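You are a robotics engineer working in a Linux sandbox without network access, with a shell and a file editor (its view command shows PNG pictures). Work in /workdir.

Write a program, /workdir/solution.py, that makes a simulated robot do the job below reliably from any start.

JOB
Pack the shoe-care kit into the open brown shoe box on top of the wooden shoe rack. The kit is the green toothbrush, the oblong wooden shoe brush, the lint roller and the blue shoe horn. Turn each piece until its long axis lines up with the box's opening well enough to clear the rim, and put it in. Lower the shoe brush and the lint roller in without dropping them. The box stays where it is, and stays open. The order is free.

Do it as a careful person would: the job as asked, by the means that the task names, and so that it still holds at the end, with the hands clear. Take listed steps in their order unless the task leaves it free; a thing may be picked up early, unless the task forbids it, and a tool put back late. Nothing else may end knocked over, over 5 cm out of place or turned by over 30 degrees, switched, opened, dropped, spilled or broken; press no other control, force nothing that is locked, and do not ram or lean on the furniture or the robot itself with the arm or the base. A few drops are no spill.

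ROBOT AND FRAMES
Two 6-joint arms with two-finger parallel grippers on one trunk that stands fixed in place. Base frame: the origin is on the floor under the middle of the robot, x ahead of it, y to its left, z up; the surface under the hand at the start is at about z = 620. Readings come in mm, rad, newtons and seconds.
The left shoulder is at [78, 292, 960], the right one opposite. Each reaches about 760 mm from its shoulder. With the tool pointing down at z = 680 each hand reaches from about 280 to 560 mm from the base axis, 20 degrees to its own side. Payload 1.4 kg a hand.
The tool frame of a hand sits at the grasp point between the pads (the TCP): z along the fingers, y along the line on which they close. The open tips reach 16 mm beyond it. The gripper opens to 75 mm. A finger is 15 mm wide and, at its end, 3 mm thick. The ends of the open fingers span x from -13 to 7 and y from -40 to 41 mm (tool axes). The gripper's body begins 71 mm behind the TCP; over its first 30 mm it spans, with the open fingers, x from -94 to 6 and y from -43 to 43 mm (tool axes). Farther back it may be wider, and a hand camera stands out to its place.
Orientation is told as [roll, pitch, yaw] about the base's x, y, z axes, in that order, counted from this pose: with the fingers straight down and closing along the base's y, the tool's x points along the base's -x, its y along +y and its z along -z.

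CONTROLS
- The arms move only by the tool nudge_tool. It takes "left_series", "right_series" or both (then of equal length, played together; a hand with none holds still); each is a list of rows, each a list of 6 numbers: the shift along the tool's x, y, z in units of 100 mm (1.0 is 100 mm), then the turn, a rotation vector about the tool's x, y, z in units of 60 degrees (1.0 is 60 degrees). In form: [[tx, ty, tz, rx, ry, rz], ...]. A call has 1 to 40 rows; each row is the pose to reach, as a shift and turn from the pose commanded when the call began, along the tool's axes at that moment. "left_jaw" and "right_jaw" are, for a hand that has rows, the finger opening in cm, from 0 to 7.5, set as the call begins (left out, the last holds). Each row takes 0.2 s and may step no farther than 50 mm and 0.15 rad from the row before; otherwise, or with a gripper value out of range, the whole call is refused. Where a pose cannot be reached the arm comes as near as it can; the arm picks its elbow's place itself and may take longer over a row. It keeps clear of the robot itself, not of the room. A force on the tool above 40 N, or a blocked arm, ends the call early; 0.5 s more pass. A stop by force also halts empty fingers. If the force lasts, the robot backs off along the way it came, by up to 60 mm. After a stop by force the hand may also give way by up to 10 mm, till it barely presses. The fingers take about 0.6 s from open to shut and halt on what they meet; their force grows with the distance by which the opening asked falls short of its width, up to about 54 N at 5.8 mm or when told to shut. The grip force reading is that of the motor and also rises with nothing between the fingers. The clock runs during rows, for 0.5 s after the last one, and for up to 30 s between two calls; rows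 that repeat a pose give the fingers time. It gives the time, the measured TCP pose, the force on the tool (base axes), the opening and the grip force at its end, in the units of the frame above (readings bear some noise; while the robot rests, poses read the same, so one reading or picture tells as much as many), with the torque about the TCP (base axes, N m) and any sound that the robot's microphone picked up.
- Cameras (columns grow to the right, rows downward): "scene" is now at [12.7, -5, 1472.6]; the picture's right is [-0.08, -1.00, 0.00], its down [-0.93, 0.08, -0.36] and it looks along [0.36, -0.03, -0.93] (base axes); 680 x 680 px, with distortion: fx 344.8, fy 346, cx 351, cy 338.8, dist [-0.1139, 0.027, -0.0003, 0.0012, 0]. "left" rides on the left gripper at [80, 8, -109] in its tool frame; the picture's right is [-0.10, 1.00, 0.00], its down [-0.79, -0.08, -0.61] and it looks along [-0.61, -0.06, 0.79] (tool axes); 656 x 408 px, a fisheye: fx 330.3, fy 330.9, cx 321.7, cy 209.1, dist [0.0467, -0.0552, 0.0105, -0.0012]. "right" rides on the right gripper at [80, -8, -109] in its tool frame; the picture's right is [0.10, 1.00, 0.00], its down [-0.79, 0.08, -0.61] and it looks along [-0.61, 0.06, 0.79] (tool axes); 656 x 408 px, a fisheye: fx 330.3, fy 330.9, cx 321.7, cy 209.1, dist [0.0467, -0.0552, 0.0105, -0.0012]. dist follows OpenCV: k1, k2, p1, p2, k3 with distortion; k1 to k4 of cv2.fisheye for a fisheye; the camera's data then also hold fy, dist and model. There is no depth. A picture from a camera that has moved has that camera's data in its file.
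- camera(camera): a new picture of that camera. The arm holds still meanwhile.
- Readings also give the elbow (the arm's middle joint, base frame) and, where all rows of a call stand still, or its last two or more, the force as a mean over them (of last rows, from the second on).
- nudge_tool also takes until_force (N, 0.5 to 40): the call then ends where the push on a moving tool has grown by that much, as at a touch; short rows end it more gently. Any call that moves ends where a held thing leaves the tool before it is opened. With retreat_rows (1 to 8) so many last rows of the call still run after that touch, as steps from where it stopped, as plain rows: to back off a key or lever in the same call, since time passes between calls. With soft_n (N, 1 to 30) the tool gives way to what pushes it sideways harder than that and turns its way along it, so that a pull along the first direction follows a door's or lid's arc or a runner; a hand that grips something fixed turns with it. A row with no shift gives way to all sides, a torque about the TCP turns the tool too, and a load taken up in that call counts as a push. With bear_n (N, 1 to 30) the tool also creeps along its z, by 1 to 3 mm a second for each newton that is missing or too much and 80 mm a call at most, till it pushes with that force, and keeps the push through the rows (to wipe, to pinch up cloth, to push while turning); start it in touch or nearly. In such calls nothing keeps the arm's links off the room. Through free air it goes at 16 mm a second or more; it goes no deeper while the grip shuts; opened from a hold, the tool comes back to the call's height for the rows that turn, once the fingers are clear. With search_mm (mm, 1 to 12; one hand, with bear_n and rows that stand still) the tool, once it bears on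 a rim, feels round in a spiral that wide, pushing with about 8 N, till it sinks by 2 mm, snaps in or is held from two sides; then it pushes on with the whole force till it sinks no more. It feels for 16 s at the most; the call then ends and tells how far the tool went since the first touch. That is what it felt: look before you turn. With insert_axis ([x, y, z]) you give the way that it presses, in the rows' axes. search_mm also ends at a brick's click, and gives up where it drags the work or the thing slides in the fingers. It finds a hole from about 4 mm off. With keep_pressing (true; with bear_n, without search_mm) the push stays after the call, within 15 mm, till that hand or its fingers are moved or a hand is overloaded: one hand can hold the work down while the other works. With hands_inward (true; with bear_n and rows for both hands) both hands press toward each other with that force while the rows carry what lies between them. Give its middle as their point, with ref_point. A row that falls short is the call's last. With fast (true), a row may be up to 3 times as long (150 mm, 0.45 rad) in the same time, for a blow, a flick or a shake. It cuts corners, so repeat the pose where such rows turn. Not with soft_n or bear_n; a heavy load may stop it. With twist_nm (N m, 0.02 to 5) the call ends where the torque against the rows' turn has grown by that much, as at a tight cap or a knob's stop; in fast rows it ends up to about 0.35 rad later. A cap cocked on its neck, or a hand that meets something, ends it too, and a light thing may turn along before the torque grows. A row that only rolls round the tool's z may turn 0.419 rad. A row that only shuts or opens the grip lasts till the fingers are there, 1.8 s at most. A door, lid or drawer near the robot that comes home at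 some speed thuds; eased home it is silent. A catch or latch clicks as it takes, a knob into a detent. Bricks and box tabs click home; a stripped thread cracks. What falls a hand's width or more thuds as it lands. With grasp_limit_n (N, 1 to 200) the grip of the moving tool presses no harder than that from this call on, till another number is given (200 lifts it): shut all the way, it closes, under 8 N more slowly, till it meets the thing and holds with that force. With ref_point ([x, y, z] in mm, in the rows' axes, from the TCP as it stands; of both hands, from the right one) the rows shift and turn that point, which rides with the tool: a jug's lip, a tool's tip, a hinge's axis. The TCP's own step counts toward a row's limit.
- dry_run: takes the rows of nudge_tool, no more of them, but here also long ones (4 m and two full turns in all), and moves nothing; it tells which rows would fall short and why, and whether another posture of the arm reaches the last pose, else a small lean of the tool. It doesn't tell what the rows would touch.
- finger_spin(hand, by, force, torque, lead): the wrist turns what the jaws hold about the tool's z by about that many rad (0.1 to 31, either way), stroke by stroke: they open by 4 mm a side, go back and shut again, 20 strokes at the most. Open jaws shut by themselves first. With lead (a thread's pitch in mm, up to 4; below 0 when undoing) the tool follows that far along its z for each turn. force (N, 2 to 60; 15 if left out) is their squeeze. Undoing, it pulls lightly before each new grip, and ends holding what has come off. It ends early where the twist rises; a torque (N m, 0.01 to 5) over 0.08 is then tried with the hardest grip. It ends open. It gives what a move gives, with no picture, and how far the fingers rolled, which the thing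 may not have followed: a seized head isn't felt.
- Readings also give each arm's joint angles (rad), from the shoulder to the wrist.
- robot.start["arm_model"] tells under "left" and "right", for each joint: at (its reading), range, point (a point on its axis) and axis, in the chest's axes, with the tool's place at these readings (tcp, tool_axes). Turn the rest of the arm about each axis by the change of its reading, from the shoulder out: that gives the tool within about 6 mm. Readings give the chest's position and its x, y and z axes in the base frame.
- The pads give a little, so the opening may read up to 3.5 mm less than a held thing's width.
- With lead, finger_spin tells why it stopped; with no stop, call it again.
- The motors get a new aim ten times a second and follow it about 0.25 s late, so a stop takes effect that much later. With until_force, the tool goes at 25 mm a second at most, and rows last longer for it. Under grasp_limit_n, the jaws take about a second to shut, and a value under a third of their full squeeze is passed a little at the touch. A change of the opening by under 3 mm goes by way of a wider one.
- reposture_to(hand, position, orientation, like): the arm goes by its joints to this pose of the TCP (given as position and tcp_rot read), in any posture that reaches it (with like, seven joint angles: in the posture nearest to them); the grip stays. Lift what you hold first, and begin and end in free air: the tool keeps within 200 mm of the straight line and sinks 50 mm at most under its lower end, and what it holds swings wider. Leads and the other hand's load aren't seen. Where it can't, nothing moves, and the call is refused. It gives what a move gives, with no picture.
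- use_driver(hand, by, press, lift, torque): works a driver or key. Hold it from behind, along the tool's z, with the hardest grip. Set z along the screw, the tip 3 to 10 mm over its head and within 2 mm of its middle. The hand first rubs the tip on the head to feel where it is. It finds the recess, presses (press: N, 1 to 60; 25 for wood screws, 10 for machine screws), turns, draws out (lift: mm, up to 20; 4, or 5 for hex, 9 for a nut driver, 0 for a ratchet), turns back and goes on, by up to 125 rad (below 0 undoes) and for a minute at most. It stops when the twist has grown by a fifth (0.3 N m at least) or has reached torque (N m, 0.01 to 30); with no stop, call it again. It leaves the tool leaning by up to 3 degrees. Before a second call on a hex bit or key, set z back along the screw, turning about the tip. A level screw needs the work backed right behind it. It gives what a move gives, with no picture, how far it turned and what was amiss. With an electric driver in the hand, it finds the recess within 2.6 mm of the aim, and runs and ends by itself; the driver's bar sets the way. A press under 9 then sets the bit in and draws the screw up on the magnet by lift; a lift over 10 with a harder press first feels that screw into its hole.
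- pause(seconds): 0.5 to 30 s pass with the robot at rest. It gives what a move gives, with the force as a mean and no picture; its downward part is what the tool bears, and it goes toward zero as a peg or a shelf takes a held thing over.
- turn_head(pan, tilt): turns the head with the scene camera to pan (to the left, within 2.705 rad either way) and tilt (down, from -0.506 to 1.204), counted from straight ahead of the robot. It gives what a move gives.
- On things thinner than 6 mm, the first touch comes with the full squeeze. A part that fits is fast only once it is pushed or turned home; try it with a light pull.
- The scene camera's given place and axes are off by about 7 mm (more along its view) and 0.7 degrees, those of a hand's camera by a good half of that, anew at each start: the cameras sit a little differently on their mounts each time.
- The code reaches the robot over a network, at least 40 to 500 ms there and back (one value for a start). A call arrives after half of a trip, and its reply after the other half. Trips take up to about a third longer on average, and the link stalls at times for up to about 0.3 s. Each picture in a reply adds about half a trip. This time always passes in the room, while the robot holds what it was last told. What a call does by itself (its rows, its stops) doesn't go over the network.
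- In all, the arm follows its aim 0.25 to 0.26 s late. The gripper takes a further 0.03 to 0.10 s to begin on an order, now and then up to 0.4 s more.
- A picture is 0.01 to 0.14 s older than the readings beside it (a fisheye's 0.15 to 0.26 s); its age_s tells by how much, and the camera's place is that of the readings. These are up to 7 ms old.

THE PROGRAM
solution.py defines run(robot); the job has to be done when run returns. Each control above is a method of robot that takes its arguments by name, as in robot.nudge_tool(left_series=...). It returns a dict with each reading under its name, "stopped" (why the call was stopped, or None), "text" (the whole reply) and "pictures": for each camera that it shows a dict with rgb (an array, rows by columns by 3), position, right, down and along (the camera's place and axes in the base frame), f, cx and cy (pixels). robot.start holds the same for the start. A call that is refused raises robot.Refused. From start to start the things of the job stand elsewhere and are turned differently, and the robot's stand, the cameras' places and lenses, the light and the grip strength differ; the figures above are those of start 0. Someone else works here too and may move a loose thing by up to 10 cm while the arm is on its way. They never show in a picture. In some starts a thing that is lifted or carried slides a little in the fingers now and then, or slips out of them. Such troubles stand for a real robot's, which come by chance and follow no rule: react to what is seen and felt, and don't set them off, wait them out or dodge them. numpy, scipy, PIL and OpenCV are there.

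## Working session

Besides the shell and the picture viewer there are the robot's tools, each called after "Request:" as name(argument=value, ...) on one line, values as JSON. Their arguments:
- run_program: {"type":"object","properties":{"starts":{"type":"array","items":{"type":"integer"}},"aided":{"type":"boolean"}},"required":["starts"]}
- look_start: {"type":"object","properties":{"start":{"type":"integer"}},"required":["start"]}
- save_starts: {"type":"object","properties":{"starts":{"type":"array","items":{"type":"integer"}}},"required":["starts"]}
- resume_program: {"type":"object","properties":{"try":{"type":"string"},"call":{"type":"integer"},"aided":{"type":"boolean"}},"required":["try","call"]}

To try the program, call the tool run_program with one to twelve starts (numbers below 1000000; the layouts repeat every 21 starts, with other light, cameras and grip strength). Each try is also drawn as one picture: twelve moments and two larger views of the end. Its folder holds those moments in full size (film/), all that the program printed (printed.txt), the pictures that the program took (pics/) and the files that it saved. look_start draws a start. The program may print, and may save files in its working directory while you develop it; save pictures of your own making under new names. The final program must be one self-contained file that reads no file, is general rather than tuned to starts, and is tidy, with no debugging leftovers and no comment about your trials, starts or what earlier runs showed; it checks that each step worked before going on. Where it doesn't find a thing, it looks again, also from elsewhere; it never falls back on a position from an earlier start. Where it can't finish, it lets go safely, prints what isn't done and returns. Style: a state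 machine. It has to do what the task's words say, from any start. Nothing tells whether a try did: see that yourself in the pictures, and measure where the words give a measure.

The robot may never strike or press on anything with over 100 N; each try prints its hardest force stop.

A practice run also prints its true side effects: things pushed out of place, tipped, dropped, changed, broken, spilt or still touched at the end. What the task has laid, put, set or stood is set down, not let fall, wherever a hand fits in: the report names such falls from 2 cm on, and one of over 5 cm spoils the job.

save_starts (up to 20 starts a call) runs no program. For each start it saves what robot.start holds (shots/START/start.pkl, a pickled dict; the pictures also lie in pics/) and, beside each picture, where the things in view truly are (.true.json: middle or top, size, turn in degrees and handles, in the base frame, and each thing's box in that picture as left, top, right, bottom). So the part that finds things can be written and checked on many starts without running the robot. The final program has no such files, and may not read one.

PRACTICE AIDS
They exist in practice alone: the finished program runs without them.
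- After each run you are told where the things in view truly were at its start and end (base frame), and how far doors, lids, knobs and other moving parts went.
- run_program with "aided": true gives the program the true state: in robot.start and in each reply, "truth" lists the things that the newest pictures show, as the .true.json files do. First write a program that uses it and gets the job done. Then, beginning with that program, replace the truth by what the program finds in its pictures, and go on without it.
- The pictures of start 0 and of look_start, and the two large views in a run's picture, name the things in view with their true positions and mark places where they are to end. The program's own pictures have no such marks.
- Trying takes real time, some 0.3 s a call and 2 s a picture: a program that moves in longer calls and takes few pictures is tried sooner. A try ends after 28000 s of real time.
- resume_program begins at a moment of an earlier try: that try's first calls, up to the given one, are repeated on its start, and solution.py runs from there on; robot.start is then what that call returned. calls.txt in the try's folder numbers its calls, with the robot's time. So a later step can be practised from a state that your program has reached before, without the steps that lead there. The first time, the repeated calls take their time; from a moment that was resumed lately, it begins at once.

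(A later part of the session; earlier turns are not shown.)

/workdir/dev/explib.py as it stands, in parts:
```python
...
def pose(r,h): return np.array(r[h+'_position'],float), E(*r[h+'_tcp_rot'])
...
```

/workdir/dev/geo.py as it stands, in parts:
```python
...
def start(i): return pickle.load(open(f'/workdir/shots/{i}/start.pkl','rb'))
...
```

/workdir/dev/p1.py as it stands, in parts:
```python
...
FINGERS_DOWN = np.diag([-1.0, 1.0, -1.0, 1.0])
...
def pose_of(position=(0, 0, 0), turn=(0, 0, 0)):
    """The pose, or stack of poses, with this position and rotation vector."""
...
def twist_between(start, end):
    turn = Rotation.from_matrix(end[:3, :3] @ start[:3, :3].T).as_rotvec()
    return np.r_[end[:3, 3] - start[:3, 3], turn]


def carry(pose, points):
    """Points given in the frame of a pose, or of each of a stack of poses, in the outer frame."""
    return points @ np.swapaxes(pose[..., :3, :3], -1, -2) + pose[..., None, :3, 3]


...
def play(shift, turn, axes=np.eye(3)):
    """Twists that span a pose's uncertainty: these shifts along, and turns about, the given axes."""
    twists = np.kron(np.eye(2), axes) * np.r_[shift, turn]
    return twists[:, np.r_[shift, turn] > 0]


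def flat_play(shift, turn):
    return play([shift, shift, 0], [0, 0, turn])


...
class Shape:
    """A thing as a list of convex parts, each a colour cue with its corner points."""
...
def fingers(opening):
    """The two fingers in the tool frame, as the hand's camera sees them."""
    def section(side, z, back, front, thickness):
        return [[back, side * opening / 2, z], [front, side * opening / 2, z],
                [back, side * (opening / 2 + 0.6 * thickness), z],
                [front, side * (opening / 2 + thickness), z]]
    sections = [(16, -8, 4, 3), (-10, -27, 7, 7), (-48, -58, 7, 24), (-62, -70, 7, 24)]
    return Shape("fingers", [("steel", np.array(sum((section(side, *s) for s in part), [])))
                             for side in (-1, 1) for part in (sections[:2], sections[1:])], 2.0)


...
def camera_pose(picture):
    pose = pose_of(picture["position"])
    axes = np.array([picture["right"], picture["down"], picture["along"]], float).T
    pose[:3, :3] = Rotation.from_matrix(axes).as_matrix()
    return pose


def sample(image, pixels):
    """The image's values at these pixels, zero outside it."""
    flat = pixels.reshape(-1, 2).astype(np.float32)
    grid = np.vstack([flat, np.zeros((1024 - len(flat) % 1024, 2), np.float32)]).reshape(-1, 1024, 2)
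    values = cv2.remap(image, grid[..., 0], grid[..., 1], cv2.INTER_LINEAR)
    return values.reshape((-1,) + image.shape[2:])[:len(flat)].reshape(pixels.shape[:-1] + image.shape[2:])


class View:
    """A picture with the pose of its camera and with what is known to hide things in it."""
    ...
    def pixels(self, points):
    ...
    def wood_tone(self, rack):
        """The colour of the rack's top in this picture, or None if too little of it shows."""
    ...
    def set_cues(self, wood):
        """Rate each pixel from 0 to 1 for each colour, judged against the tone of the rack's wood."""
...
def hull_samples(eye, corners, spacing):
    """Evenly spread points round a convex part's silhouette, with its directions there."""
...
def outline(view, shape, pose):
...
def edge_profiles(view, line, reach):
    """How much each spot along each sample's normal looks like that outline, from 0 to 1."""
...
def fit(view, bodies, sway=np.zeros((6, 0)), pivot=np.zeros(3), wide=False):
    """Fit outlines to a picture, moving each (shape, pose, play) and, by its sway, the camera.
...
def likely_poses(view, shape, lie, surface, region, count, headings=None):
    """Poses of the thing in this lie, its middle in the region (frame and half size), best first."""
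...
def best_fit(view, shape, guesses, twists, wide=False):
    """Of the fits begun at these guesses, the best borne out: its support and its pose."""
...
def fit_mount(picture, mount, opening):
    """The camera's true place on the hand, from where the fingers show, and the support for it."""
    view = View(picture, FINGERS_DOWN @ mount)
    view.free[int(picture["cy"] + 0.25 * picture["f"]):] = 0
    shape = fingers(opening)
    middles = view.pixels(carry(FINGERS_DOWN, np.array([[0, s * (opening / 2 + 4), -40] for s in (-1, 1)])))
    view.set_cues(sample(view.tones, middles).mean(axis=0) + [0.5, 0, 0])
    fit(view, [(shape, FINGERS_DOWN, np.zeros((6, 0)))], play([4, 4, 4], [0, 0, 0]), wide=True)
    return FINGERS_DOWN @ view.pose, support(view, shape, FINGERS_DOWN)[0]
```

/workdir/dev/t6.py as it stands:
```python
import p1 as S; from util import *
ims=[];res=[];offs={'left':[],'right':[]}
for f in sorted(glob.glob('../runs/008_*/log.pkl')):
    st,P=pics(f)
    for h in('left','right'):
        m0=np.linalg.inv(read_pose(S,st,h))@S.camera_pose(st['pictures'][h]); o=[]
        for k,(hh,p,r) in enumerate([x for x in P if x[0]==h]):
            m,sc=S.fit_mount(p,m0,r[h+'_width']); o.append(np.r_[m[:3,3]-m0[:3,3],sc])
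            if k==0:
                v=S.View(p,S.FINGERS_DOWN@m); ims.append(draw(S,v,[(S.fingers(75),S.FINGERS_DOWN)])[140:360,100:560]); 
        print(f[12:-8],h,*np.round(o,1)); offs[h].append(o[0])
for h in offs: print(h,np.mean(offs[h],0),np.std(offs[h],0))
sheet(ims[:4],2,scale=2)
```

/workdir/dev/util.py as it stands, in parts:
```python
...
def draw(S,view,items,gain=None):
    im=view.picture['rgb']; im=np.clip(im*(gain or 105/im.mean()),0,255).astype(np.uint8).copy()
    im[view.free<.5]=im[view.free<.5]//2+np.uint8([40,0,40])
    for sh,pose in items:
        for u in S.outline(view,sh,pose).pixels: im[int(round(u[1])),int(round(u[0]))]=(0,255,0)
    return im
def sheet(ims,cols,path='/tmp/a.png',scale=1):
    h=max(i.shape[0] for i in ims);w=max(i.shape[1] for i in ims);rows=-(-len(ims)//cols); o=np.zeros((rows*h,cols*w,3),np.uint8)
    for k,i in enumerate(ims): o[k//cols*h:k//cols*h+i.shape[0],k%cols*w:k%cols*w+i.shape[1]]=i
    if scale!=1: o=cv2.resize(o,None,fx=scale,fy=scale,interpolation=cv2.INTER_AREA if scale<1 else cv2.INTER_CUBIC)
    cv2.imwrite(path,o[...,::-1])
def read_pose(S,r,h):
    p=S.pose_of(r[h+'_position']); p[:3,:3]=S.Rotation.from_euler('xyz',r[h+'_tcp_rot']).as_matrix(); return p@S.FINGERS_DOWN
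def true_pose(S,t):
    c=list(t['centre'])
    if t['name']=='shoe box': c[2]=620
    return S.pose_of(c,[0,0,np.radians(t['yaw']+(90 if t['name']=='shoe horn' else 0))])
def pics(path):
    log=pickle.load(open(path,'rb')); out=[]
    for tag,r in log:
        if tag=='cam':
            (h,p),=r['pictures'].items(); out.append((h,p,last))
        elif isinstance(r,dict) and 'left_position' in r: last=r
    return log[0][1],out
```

View /tmp/a.png

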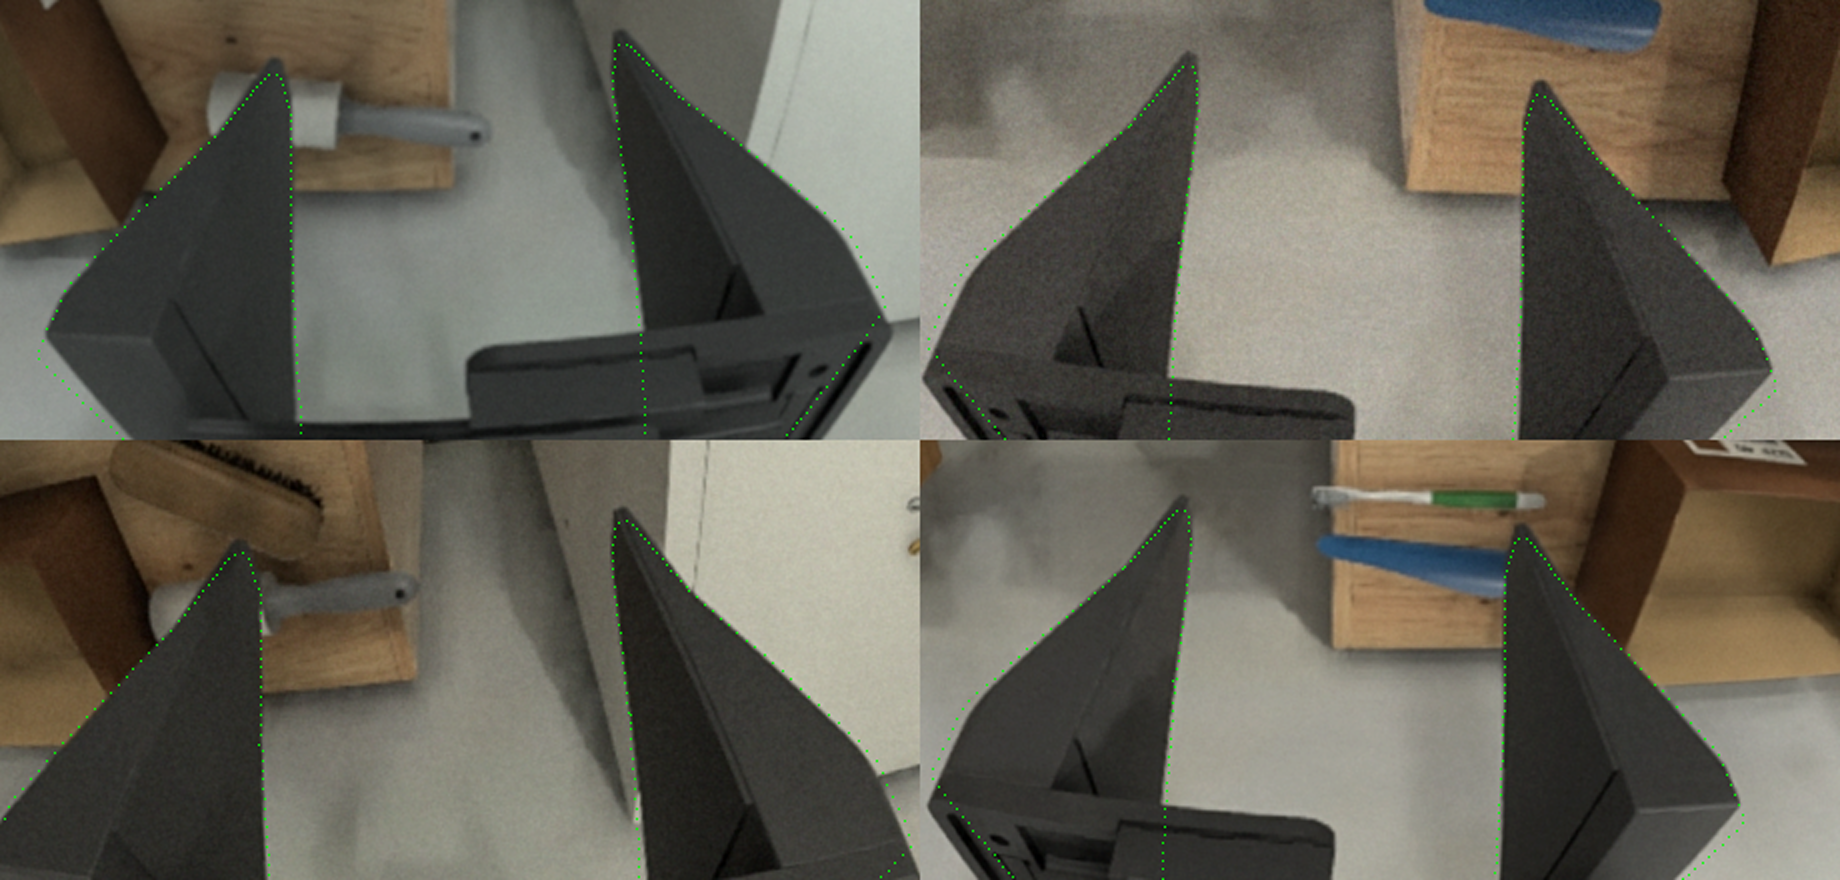

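```bash
cd /workdir/dev; cat > t7.py <<'EOF'
import p1 as S; from util import *
from scipy.optimize import least_squares
# data: park pictures with clean backgrounds + different openings
D=[]
for f in sorted(glob.glob('../runs/008_*/log.pkl'))+sorted(glob.glob('../runs/004_*/log.pkl')):
    st,P=pics(f)
    for h in('left','right'):
        Q=[x for x in P if x[0]==h]
        if not Q: continue
        m0=np.linalg.inv(read_pose(S,st,h))@S.camera_pose(st['pictures'][h])
        D.append((Q[0][1],m0,Q[0][2][h+'_width']))
for s in range(13,40):
    st=pickle.load(open(f'../shots/{s}/start.pkl','rb'))
    for h in('left','right'):
        D.append((st['pictures'][h],np.linalg.inv(read_pose(S,st,h))@S.camera_pose(st['pictures'][h]),st[h+'_width']))
par=np.array([-8,4,3, -10,-27,7,7, -48,7,24, 0.],float)
def mk(par):
    def fingers(opening):
        def section(side, z, back, front, thickness):
            return [[back, side * opening / 2, z], [front, side * opening / 2, z],
                [back, side * (opening / 2 + 0.6 * thickness), z],
                [front, side * (opening / 2 + thickness), z]]
        s=[(16,par[0],par[1],par[2]),(par[3],par[4],par[5],par[6]),(par[7],-58,par[8],par[9]),(-62,-70,par[8],par[9])]
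        return S.Shape("fingers", [("steel", np.array(sum((section(side, *q) for q in part), [])))
                             for side in (-1, 1) for part in (s[:2], s[1:])], 2.0)
    return fingers
def silhouette(view,shape):
    im=np.zeros((408*4,656*4),np.uint8)
    for _,c in shape.parts:
        p=S.hull_samples(view.pose[:3,3],S.carry(S.FINGERS_DOWN,c),.5)[0]
        cv2.fillPoly(im,[((view.pixels(p)*4+1.5)*16).round().astype(np.int32)],1,shift=4)
    return im
# mean picture after aligning at the fitted mount is of little use; show tips instead
ims=[];O=[]
for p,m0,w in D:
    m,sc=S.fit_mount(p,m0,w); O.append(np.r_[m[:3,3]-m0[:3,3],sc])
O=np.array(O); print(len(O),(O[:,3]>.7).sum(),O[O[:,3]>.7].mean(0),O[O[:,3]>.7].std(0))
for (p,m0,w),o in list(zip(D,O))[:12]:
    m=m0.copy(); m[:3,3]+=o[:3]
    v=S.View(p,S.FINGERS_DOWN@m)
    for s in(-1,1):
        u=v.pixels(S.carry(S.FINGERS_DOWN,np.array([[-3,s*39,16.]])))[0].round().astype(int)
        im=np.clip(p['rgb']*(120/p['rgb'].mean()),0,255).astype(np.uint8)[u[1]-12:u[1]+38,u[0]-25:u[0]+25]
        im=cv2.resize(im,None,fx=6,fy=6,interpolation=cv2.INTER_CUBIC)
        for q in S.outline(v,S.fingers(w),S.FINGERS_DOWN).pixels:
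            cv2.circle(im,tuple((((q-u+[25,12])+.5)*6).astype(int)),1,(0,255,0),-1)
        ims.append(im)
sheet(ims,6)
EOF
python t7.py
```

```text
82 82 [-0.57  0.24  2.94  0.81] [3.88 2.51 4.2  0.03]
```

View /tmp/a.png

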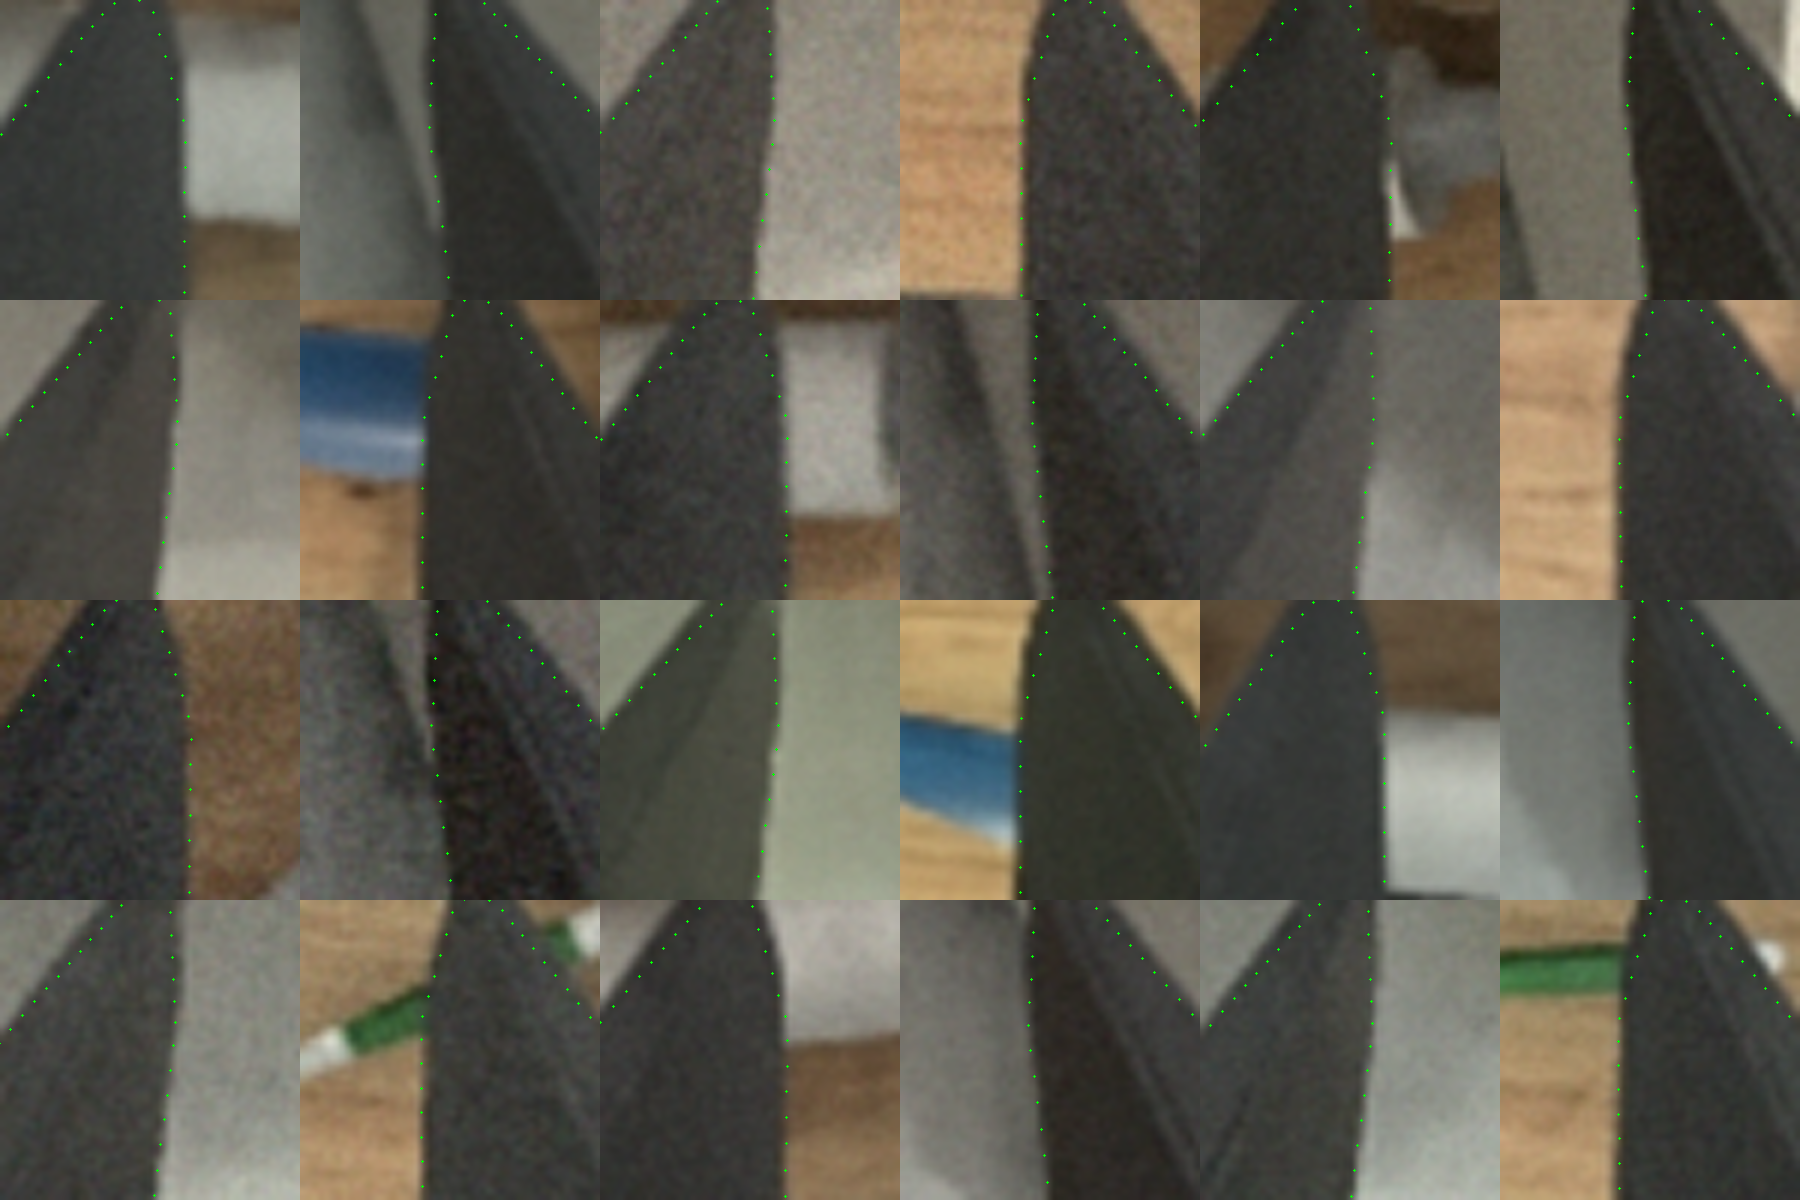

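```bash
cd /workdir/dev; cat > t8.py <<'EOF'
exec(open('t7.py').read().split('# mean picture')[0])
from scipy.optimize import least_squares
def edge_pts(v,shape):
    line=S.outline(v,shape,S.FINGERS_DOWN); st,pr=S.edge_profiles(v,line,5)
    k=pr.argmax(1); ok=pr.max(1)>.6
    return (line.pixels+st[k,None]*line.normals)[ok]
def dist(v,shape,pts):
    # signed distance to union of projected hulls
    best=np.full(len(pts),1e9)
    for _,c in shape.parts:
        c=S.carry(S.FINGERS_DOWN,c); eye=v.pose[:3,3]
        spots=(c[:,:2]-eye[:2])/(eye[2]-c[:,2:]); o=cv2.convexHull(spots.astype(np.float32),returnPoints=False).ravel()
        r=c[o]; ring=np.vstack([r[i]+(r[(i+1)%len(r)]-r[i])*np.linspace(0,1,5)[:-1,None] for i in range(len(r))])
        a=v.pixels(ring); b=np.roll(a,-1,0)-a; d=pts[:,None]-a
        t=np.clip((d*b).sum(2)/((b*b).sum(1)+1e-9),0,1); dd=np.linalg.norm(d-t[...,None]*b,axis=2).min(1)
        ins=np.array([cv2.pointPolygonTest(a.astype(np.float32),(float(x),float(y)),False) for x,y in pts])>0
        best=np.minimum(best,np.where(ins,-dd,dd))
    return best
par=np.array([-8,7,3, -10,-27,7,7, -48,7,24, 0.],float)
for it in range(3):
    S.fingers=mk(par); O=[]
    for p,m0,w in D:
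        m,sc=S.fit_mount(p,m0,w); O.append(np.r_[m[:3,3]-m0[:3,3],sc])
    O=np.array(O); mu=O.mean(0); print(par,mu,O.std(0))
    V=[]
    for (p,m0,w),o in list(zip(D,O))[:28:2]:
        m=m0.copy(); m[:3,3]+=o[:3]; v=S.View(p,S.FINGERS_DOWN@m); v.free[int(p['cy']+.25*p['f']):]=0
        mid=v.pixels(S.carry(S.FINGERS_DOWN,np.array([[0,s*(w/2+4),-40] for s in(-1,1)]))); v.set_cues(S.sample(v.tones,mid).mean(0)+[.5,0,0])
        pts=edge_pts(v,S.fingers(w)); m[:3,3]-=mu[:3]*[1,0,1]; v.pose=S.FINGERS_DOWN@m; V.append((v,w,pts))
    p0=par.copy()
    r=least_squares(lambda q:np.concatenate([dist(v,mk(q)(w),pts) for v,w,pts in V]+[(q-p0)*.3]),par,loss='soft_l1',diff_step=1e-2,max_nfev=8)
    par=r.x; print('rms',np.sqrt(np.mean(r.fun**2)))
print(par)
EOF
time python t8.py
```

```text
[ -8.   7.   3. -10. -27.   7.   7. -48.   7.  24.   0.] [-0.22  0.23  2.63  0.85] [3.91 2.52 4.23 0.03]
rms 0.7786000277699955
[ -3.96   6.41   2.7  -12.87 -25.38   7.87   6.86 -49.37   7.54  22.46   0.  ] [-0.03  0.22  0.02  0.88] [3.89 2.51 4.18 0.02]
rms 0.7278518103411137
[ -4.23   6.38   2.74 -13.71 -25.93   8.48   6.53 -50.19   8.42  21.8    0.  ] [-0.03  0.22  0.1   0.88] [3.86 2.49 4.16 0.02]
rms 0.7459978464638868
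[ -4.27   6.28   2.83 -14.18 -26.24   8.95   6.2  -50.41   8.6   21.67   0.  ]
real	0m19.496s
user	0m30.588s
sys	0m2.209s
```

```bash
cd /workdir/dev; python - <<'EOF'
s=open('p1.py').read()
s=s.replace("sections = [(16, -8, 4, 3), (-10, -27, 7, 7), (-48, -58, 7, 24), (-62, -70, 7, 24)]","sections = [(16, -4, 6.4, 2.7), (-13, -25.5, 8, 6.8), (-49.5, -58, 7.7, 22.3), (-62, -70, 7.7, 22.3)]")
s=s.replace("play([4, 4, 4], [0, 0, 0]), wide=True)","play([5, 3.5, 6], [0, 0, 0]), wide=True)")
open('p1.py','w').write(s)
EOF
python t6.py | tail -22
cat > t9.py <<'EOF'
import p1 as S; from util import *
import time
ims=[]
for f in sorted(glob.glob('../runs/008_*/log.pkl'))+sorted(glob.glob('../runs/004_*/log.pkl')):
    st,P=pics(f); p=[x for x in P if x[0]=='scene'][0][1]
    im=np.clip(p['rgb']*(105/p['rgb'].mean()),0,255).astype(np.uint8)[170:450,130:560]
    ims.append(im)
sheet(ims,4)
EOF
python t9.py
```

```text
start1 left [-0.9 -0.8 -2.9  0.8] [-1.  -0.9 -3.   0.8] [-1.2 -0.5 -4.6  0.8] [-1.1 -0.3 -4.4  0.8]
start1 right [ 0.4 -0.5  2.   0.9] [ 0.2 -0.6  2.4  0.8] [ 0.9 -0.5  1.2  0.9] [ 0.5 -0.6  1.5  0.9]
start10 left [-3.1  2.2 14.1  0.9] [-3.1  2.1 14.   0.9] [-3.1  2.1 14.4  0.9] [-2.6  2.2 12.3  0.8]
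start10 right [ 4.8  2.7 -1.9  0.9] [ 4.9  2.7 -1.9  0.9] [ 5.1  2.6 -2.1  0.9] [ 5.   2.6 -1.9  0.9]
start11 left [ 3.8  4.3 -1.6  0.9] [ 3.8  4.1 -1.6  0.9] [ 3.9  4.2 -1.2  0.9] [ 4.2  4.2 -1.7  0.8]
start11 right [-1.  -4.9 -4.2  0.9] [-1.1 -5.  -4.1  0.8] [-0.8 -5.1 -4.9  0.8] [-0.9 -4.9 -4.7  0.9]
start12 left [0.3 1.8 4.  0.9] [0.5 1.8 3.7 0.9] [-0.2  2.1  3.5  0.8] [0.3 2.  4.2 0.8]
start12 right [-2.2  0.6 -0.2  0.9] [-2.1  0.7 -0.6  0.8] [-1.6  0.6 -1.1  0.9] [-2.1  0.2 -2.3  0.8]
start3 left [7.7 2.2 0.3 0.9] [7.8 2.2 0.2 0.9] [7.9 2.1 0.5 0.9] [ 7.8  2.2 -0.4  0.9]
start3 right [ 1.4 -1.9 -2.1  0.9] [ 1.5 -1.9 -1.7  0.9] [ 1.6 -1.9 -2.4  0.9] [ 1.7 -1.9 -2.6  0.8]
start5 left [-3.4  3.2  4.4  0.9] [-3.2  3.2  3.9  0.9] [-3.6  3.7  3.   0.8] [-3.4  3.5  3.2  0.8]
start5 right [-0.2 -3.3 -3.9  0.9] [-0.2 -3.2 -3.7  0.9] [-0.2 -3.2 -4.1  0.9] [-0.3 -3.4 -4.4  0.8]
start6 left [-0.  -0.7  4.7  0.9] [ 0.  -0.8  4.4  0.9] [ 0.2 -0.8  4.6  0.8] [ 0.4 -0.8  4.1  0.8]
start6 right [-3.4  1.3  3.8  0.9] [-3.4  1.4  3.9  0.9] [-3.3  1.2  2.7  0.9] [-3.3  1.3  3.1  0.9]
start7 left [-0.4 -2.1  0.8  0.9] [-0.3 -2.2  0.3  0.9] [-0.8 -1.9  0.3  0.7] [-0.4 -2.1  0.9  0.7]
start7 right [-1.7  0.7  4.6  0.9] [-1.8  0.7  4.5  0.8] [-1.6  0.7  4.6  0.9] [-1.3  0.7  4.   0.8]
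start8 left [-2.3 -0.9  4.2  0.8] [-2.1 -1.1  3.5  0.9] [-2.3 -1.1  3.8  0.8] [-2.1 -0.9  3.2  0.8]
start8 right [ 3.8 -3.  -0.1  0.9] [ 3.8 -3.1  0.   0.8] [ 4.5 -3.1 -1.1  0.8] [ 3.8 -3.1 -0.4  0.9]
start9 left [ 6.   0.2 -5.4  0.8] [ 6.1  0.2 -5.8  0.9] [ 6.   0.3 -5.3  0.8] [ 6.2  0.3 -6.3  0.9]
start9 right [10.1  0.1 -2.3  0.9] [10.  -0.  -2.3  0.9] [10.  -0.  -2.3  0.9] [10.4  0.  -3.   0.9]
left [0.77 0.95 2.26 0.86] [3.61 1.98 5.13 0.02]
right [ 1.22 -0.82 -0.43  0.89] [3.85 2.24 2.88 0.01]
```

View /tmp/a.png

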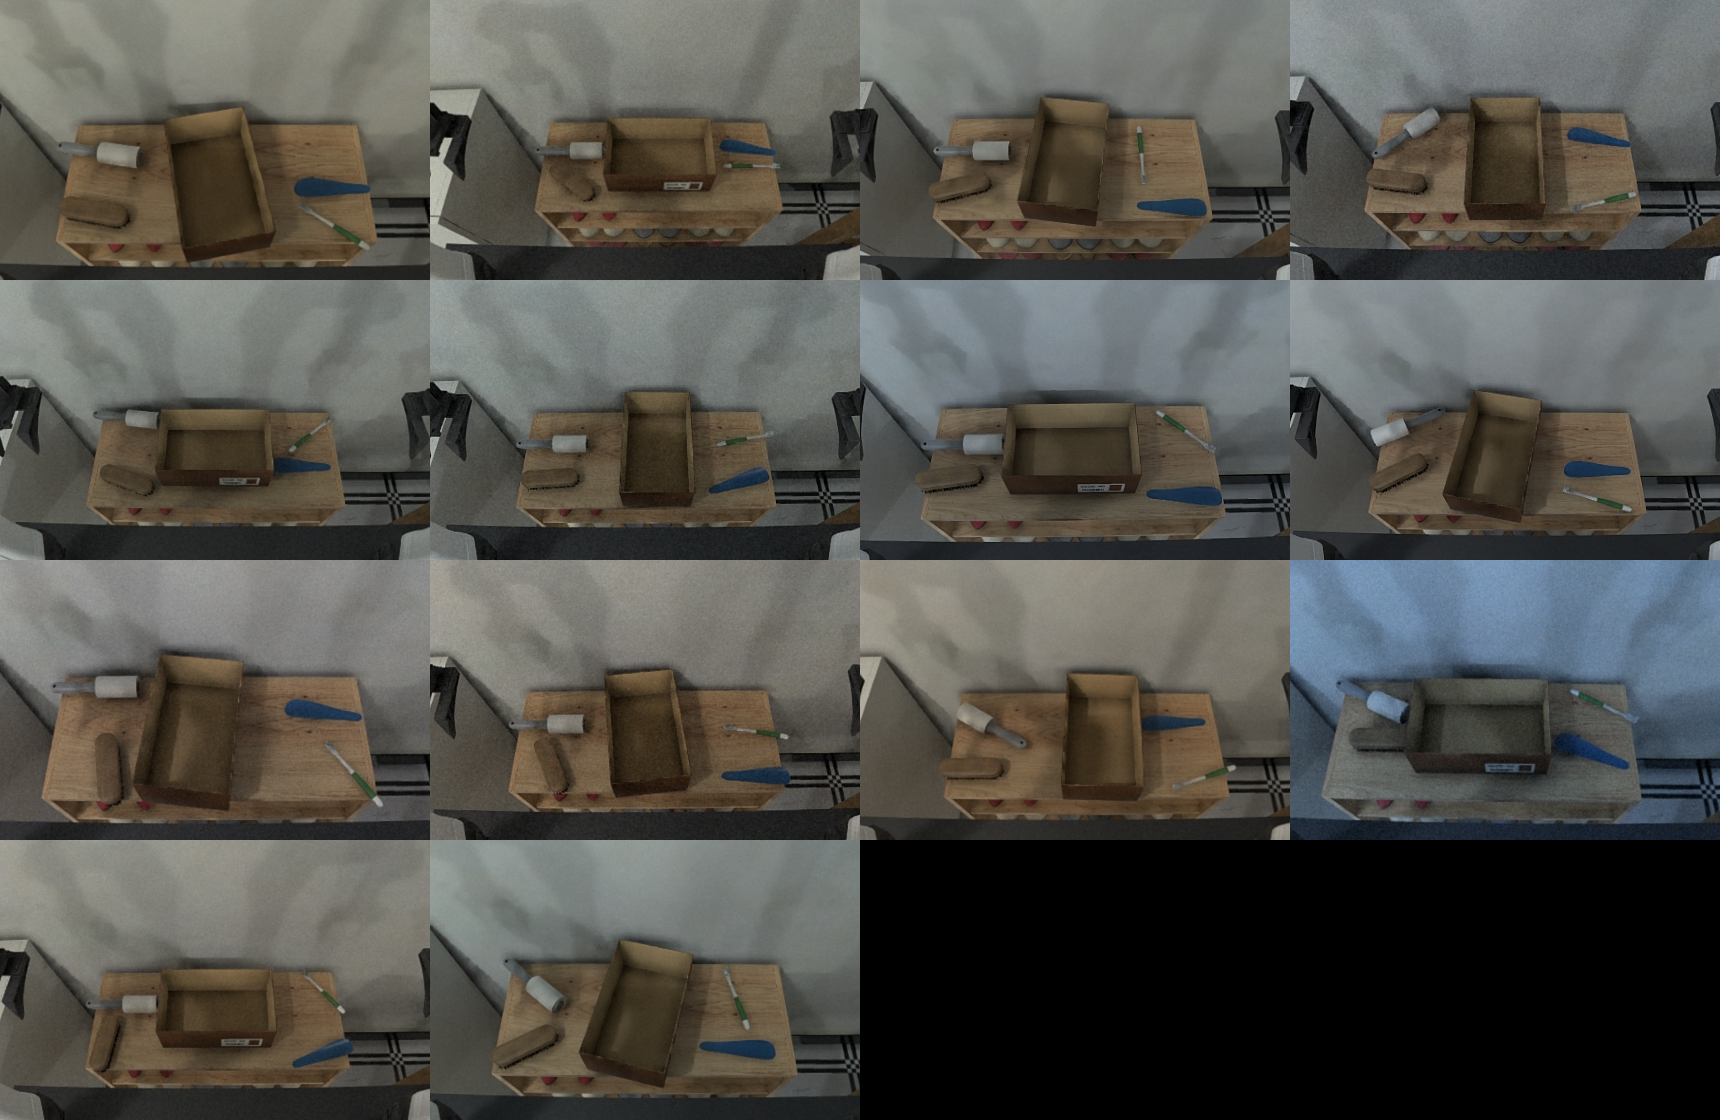

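```bash
cd /workdir/dev; cat > t9.py <<'EOF'
import p1 as S; from util import *
import time
ims=[]
SH={s.name:s for s in(S.BOX,S.BRUSH,S.ROLLER,S.HORN,S.TOOTHBRUSH)}
for f in sorted(glob.glob('../runs/008_*/log.pkl'))+sorted(glob.glob('../runs/004_*/log.pkl')):
    st,P=pics(f); p=[x for x in P if x[0]=='scene'][0][1]
    T={t['name']:true_pose(S,t) for t in st['truth']}
    t0=time.time()
    v=S.View(p,S.camera_pose(p)); rack=S.pose_of([450,10,620])
    v.set_cues(v.wood_tone(rack))
    g=S.likely_poses(v,S.RACK,np.eye(4),620,(rack,[120,120]),2,np.array([0.]))
    sr,rack=S.best_fit(v,S.RACK,g,S.flat_play(15,2*S.DEG),True)
    v.set_cues(v.wood_tone(rack))
    g=S.likely_poses(v,S.BOX,np.eye(4),620,(rack,[90,250]),6,np.arange(0,180,5)*S.DEG)
    sb,box=S.best_fit(v,S.BOX,g,S.flat_play(8,3*S.DEG))
    v.box=box; v.set_cues(v.wood_tone(rack))
    (rack,box),x,_=S.fit(v,[(S.RACK,rack,S.flat_play(15,.5*S.DEG)),(S.BOX,box,S.flat_play(15,3*S.DEG))],S.play([6,6,8],[.5*S.DEG]*3),v.pose[:3,3])
    v.box=box
    def err(a,b,per=360): 
        e=S.twist_between(b,a); return np.r_[e[:2],(np.degrees(e[5])+per/2)%per-per/2].round().astype(int)
    out=[f[12:-8],'%.2f'%sr,rack[:2,3].round(),'%.2f'%sb,err(box,T['shoe box'],180)]
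    items=[(S.RACK,rack),(S.BOX,box)]
    for sh in(S.BRUSH,S.ROLLER,S.HORN,S.TOOTHBRUSH):
        g=S.likely_poses(v,sh,np.eye(4),620,(rack,S.RACK_HALF),6)
        sc,ps=S.best_fit(v,sh,g,S.flat_play(5,4*S.DEG))
        out+=['%.2f'%sc,err(ps,T[sh.name],180 if sh is S.BRUSH else 360)]; items.append((sh,ps))
    print(*out,'%.1f'%(time.time()-t0))
    ims.append(draw(S,v,items)[170:450,130:560])
sheet(ims,4)
EOF
python t9.py
```

```text
start1 0.71 [427.  14.] 0.75 [-3 -5  0] 0.54 [205 -11  10] 0.80 [-1 -1  0] 0.94 [-3 -8  0] 0.85 [-3 -5  1] 2.5Traceback (most recent call last):
  File "/workdir/dev/t9.py", line 7, in <module>
    T={t['name']:true_pose(S,t) for t in st['truth']}
                 ~~~~~~~~~^^^^^
  File "/workdir/dev/util.py", line 19, in true_pose
    return S.pose_of(c,[0,0,np.radians(t['yaw']+(90 if t['name']=='shoe horn' else 0))])
                                       ~^^^^^^^
KeyError: 'yaw'
```

View /tmp/a.png

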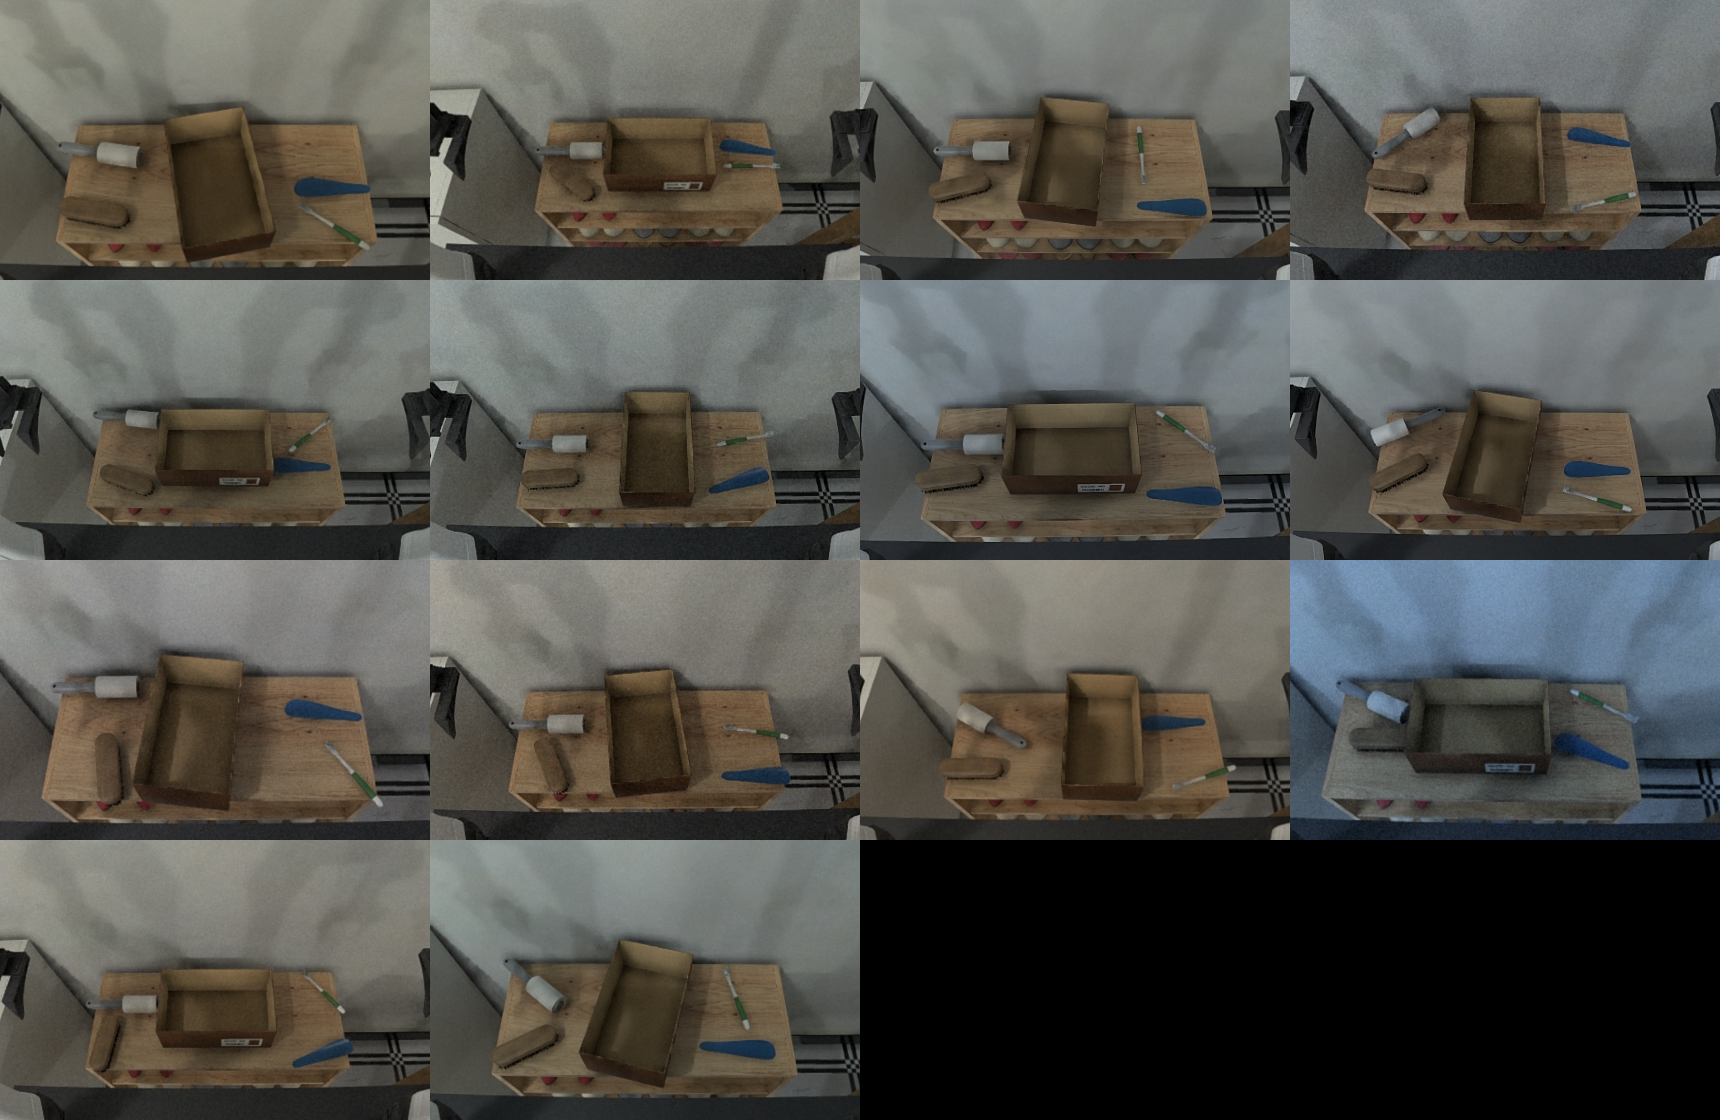

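```bash
cd /workdir/dev; cat >> util.py <<'EOF'
NAMES=('shoe box','shoe brush','lint roller','shoe horn','toothbrush')
def truths(S,path):
    T={}
    for tag,r in pickle.load(open(path,'rb')):
        for t in (r.get('truth',[]) if isinstance(r,dict) else []):
            if t['name'] in NAMES and t['name'] not in T: T[t['name']]=true_pose(S,t)
    return T
def perr(S,a,b,per=360):
    e=S.twist_between(b,a); return np.r_[e[:2],(np.degrees(e[5])+per/2)%per-per/2].round().astype(int)
EOF
sed -i "s/T={t\['name'\]:true_pose(S,t) for t in st\['truth'\]}/T=truths(S,f)/" t9.py; python t9.py
```

```text
start1 0.71 [427.  14.] 0.75 [-3 -5  0] 0.54 [205 -11  10] 0.80 [-1 -1  0] 0.94 [-3 -8  0] 0.85 [-3 -5  1] 2.3
start10 0.69 [479. -23.] 0.69 [-3  7  0] 0.49 [ 165 -544   14] 0.85 [ 0 12  1] 0.93 [-1  2  1] 0.84 [-2  7 -1] 2.3
start11 0.75 [475.  25.] 0.71 [-4  4  0] 0.76 [-2  6  0] 0.86 [-2 10  0] 0.92 [-3  9  1] 0.87 [-4  5 -1] 2.3
start12 0.69 [483.  25.] 0.75 [3 4 0] 0.59 [ 143 -422  -83] 0.82 [5 6 1] 0.93 [ 4  1 -2] 0.86 [2 5 1] 2.4
start3 0.64 [433.  18.] 0.67 [ 5 -1 -1] 0.57 [ 152 -453  -73] 0.83 [8 5 0] 0.85 [6 3 0] 0.84 [ 4 -3  0] 2.3
start5 0.77 [437.  16.] 0.73 [5 0 1] 0.50 [  46 -379   85] 0.86 [6 1 1] 0.90 [6 3 0] 0.83 [ 8 -1  1] 2.2
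start6 0.67 [425.  24.] 0.71 [-4  4  0] 0.77 [-7  5  1] 0.84 [-6  9  1] 0.93 [0 5 2] 0.86 [-2  4 -1] 2.3
start7 0.73 [424.  10.] 0.73 [-6 -9  0] 0.81 [-4 -7  0] 0.83 [-5 -7 -1] 0.94 [ -5 -12   0] 0.87 [ -7 -10   1] 2.3
start8 0.59 [432.  32.] 0.68 [ 4 10  0] 0.43 [  36 -549  -10] 0.85 [ 4 17  1] 0.93 [4 9 0] 0.86 [ 4 11  2] 2.4
start9 0.75 [427.  14.] 0.76 [-2 -4  1] 0.59 [ 151 -389  -20] 0.86 [-3  0  1] 0.93 [ 0 -5  1] 0.86 [ 0 -6  2] 2.3
start0 0.73 [423. -15.] 0.73 [-7 12  0] 0.67 [-4 15  1] 0.79 [-4 15  0] 0.88 [-7  7 -1] 0.85 [-6 14  0] 2.3
start16 0.62 [430.  72.] 0.66 [ 1  3 -1] 0.53 [  25 -365  -90] 0.76 [ 5  2 -1] 0.92 [-2 -2 -1] 0.84 [-2  1 -2] 2.3
start2 0.70 [429.  14.] 0.69 [ 0 -5  0] 0.77 [-13  -2  -1] 0.85 [-1  0  0] 0.92 [ 1 -7  1] 0.82 [ 2 -6  1] 2.2
start4 0.75 [435.  17.] 0.74 [ 5 -2  0] 0.81 [ 7 -1  0] 0.74 [10  2 -1] 0.94 [ 5 -1  0] 0.86 [ 4 -4  0] 2.4
```

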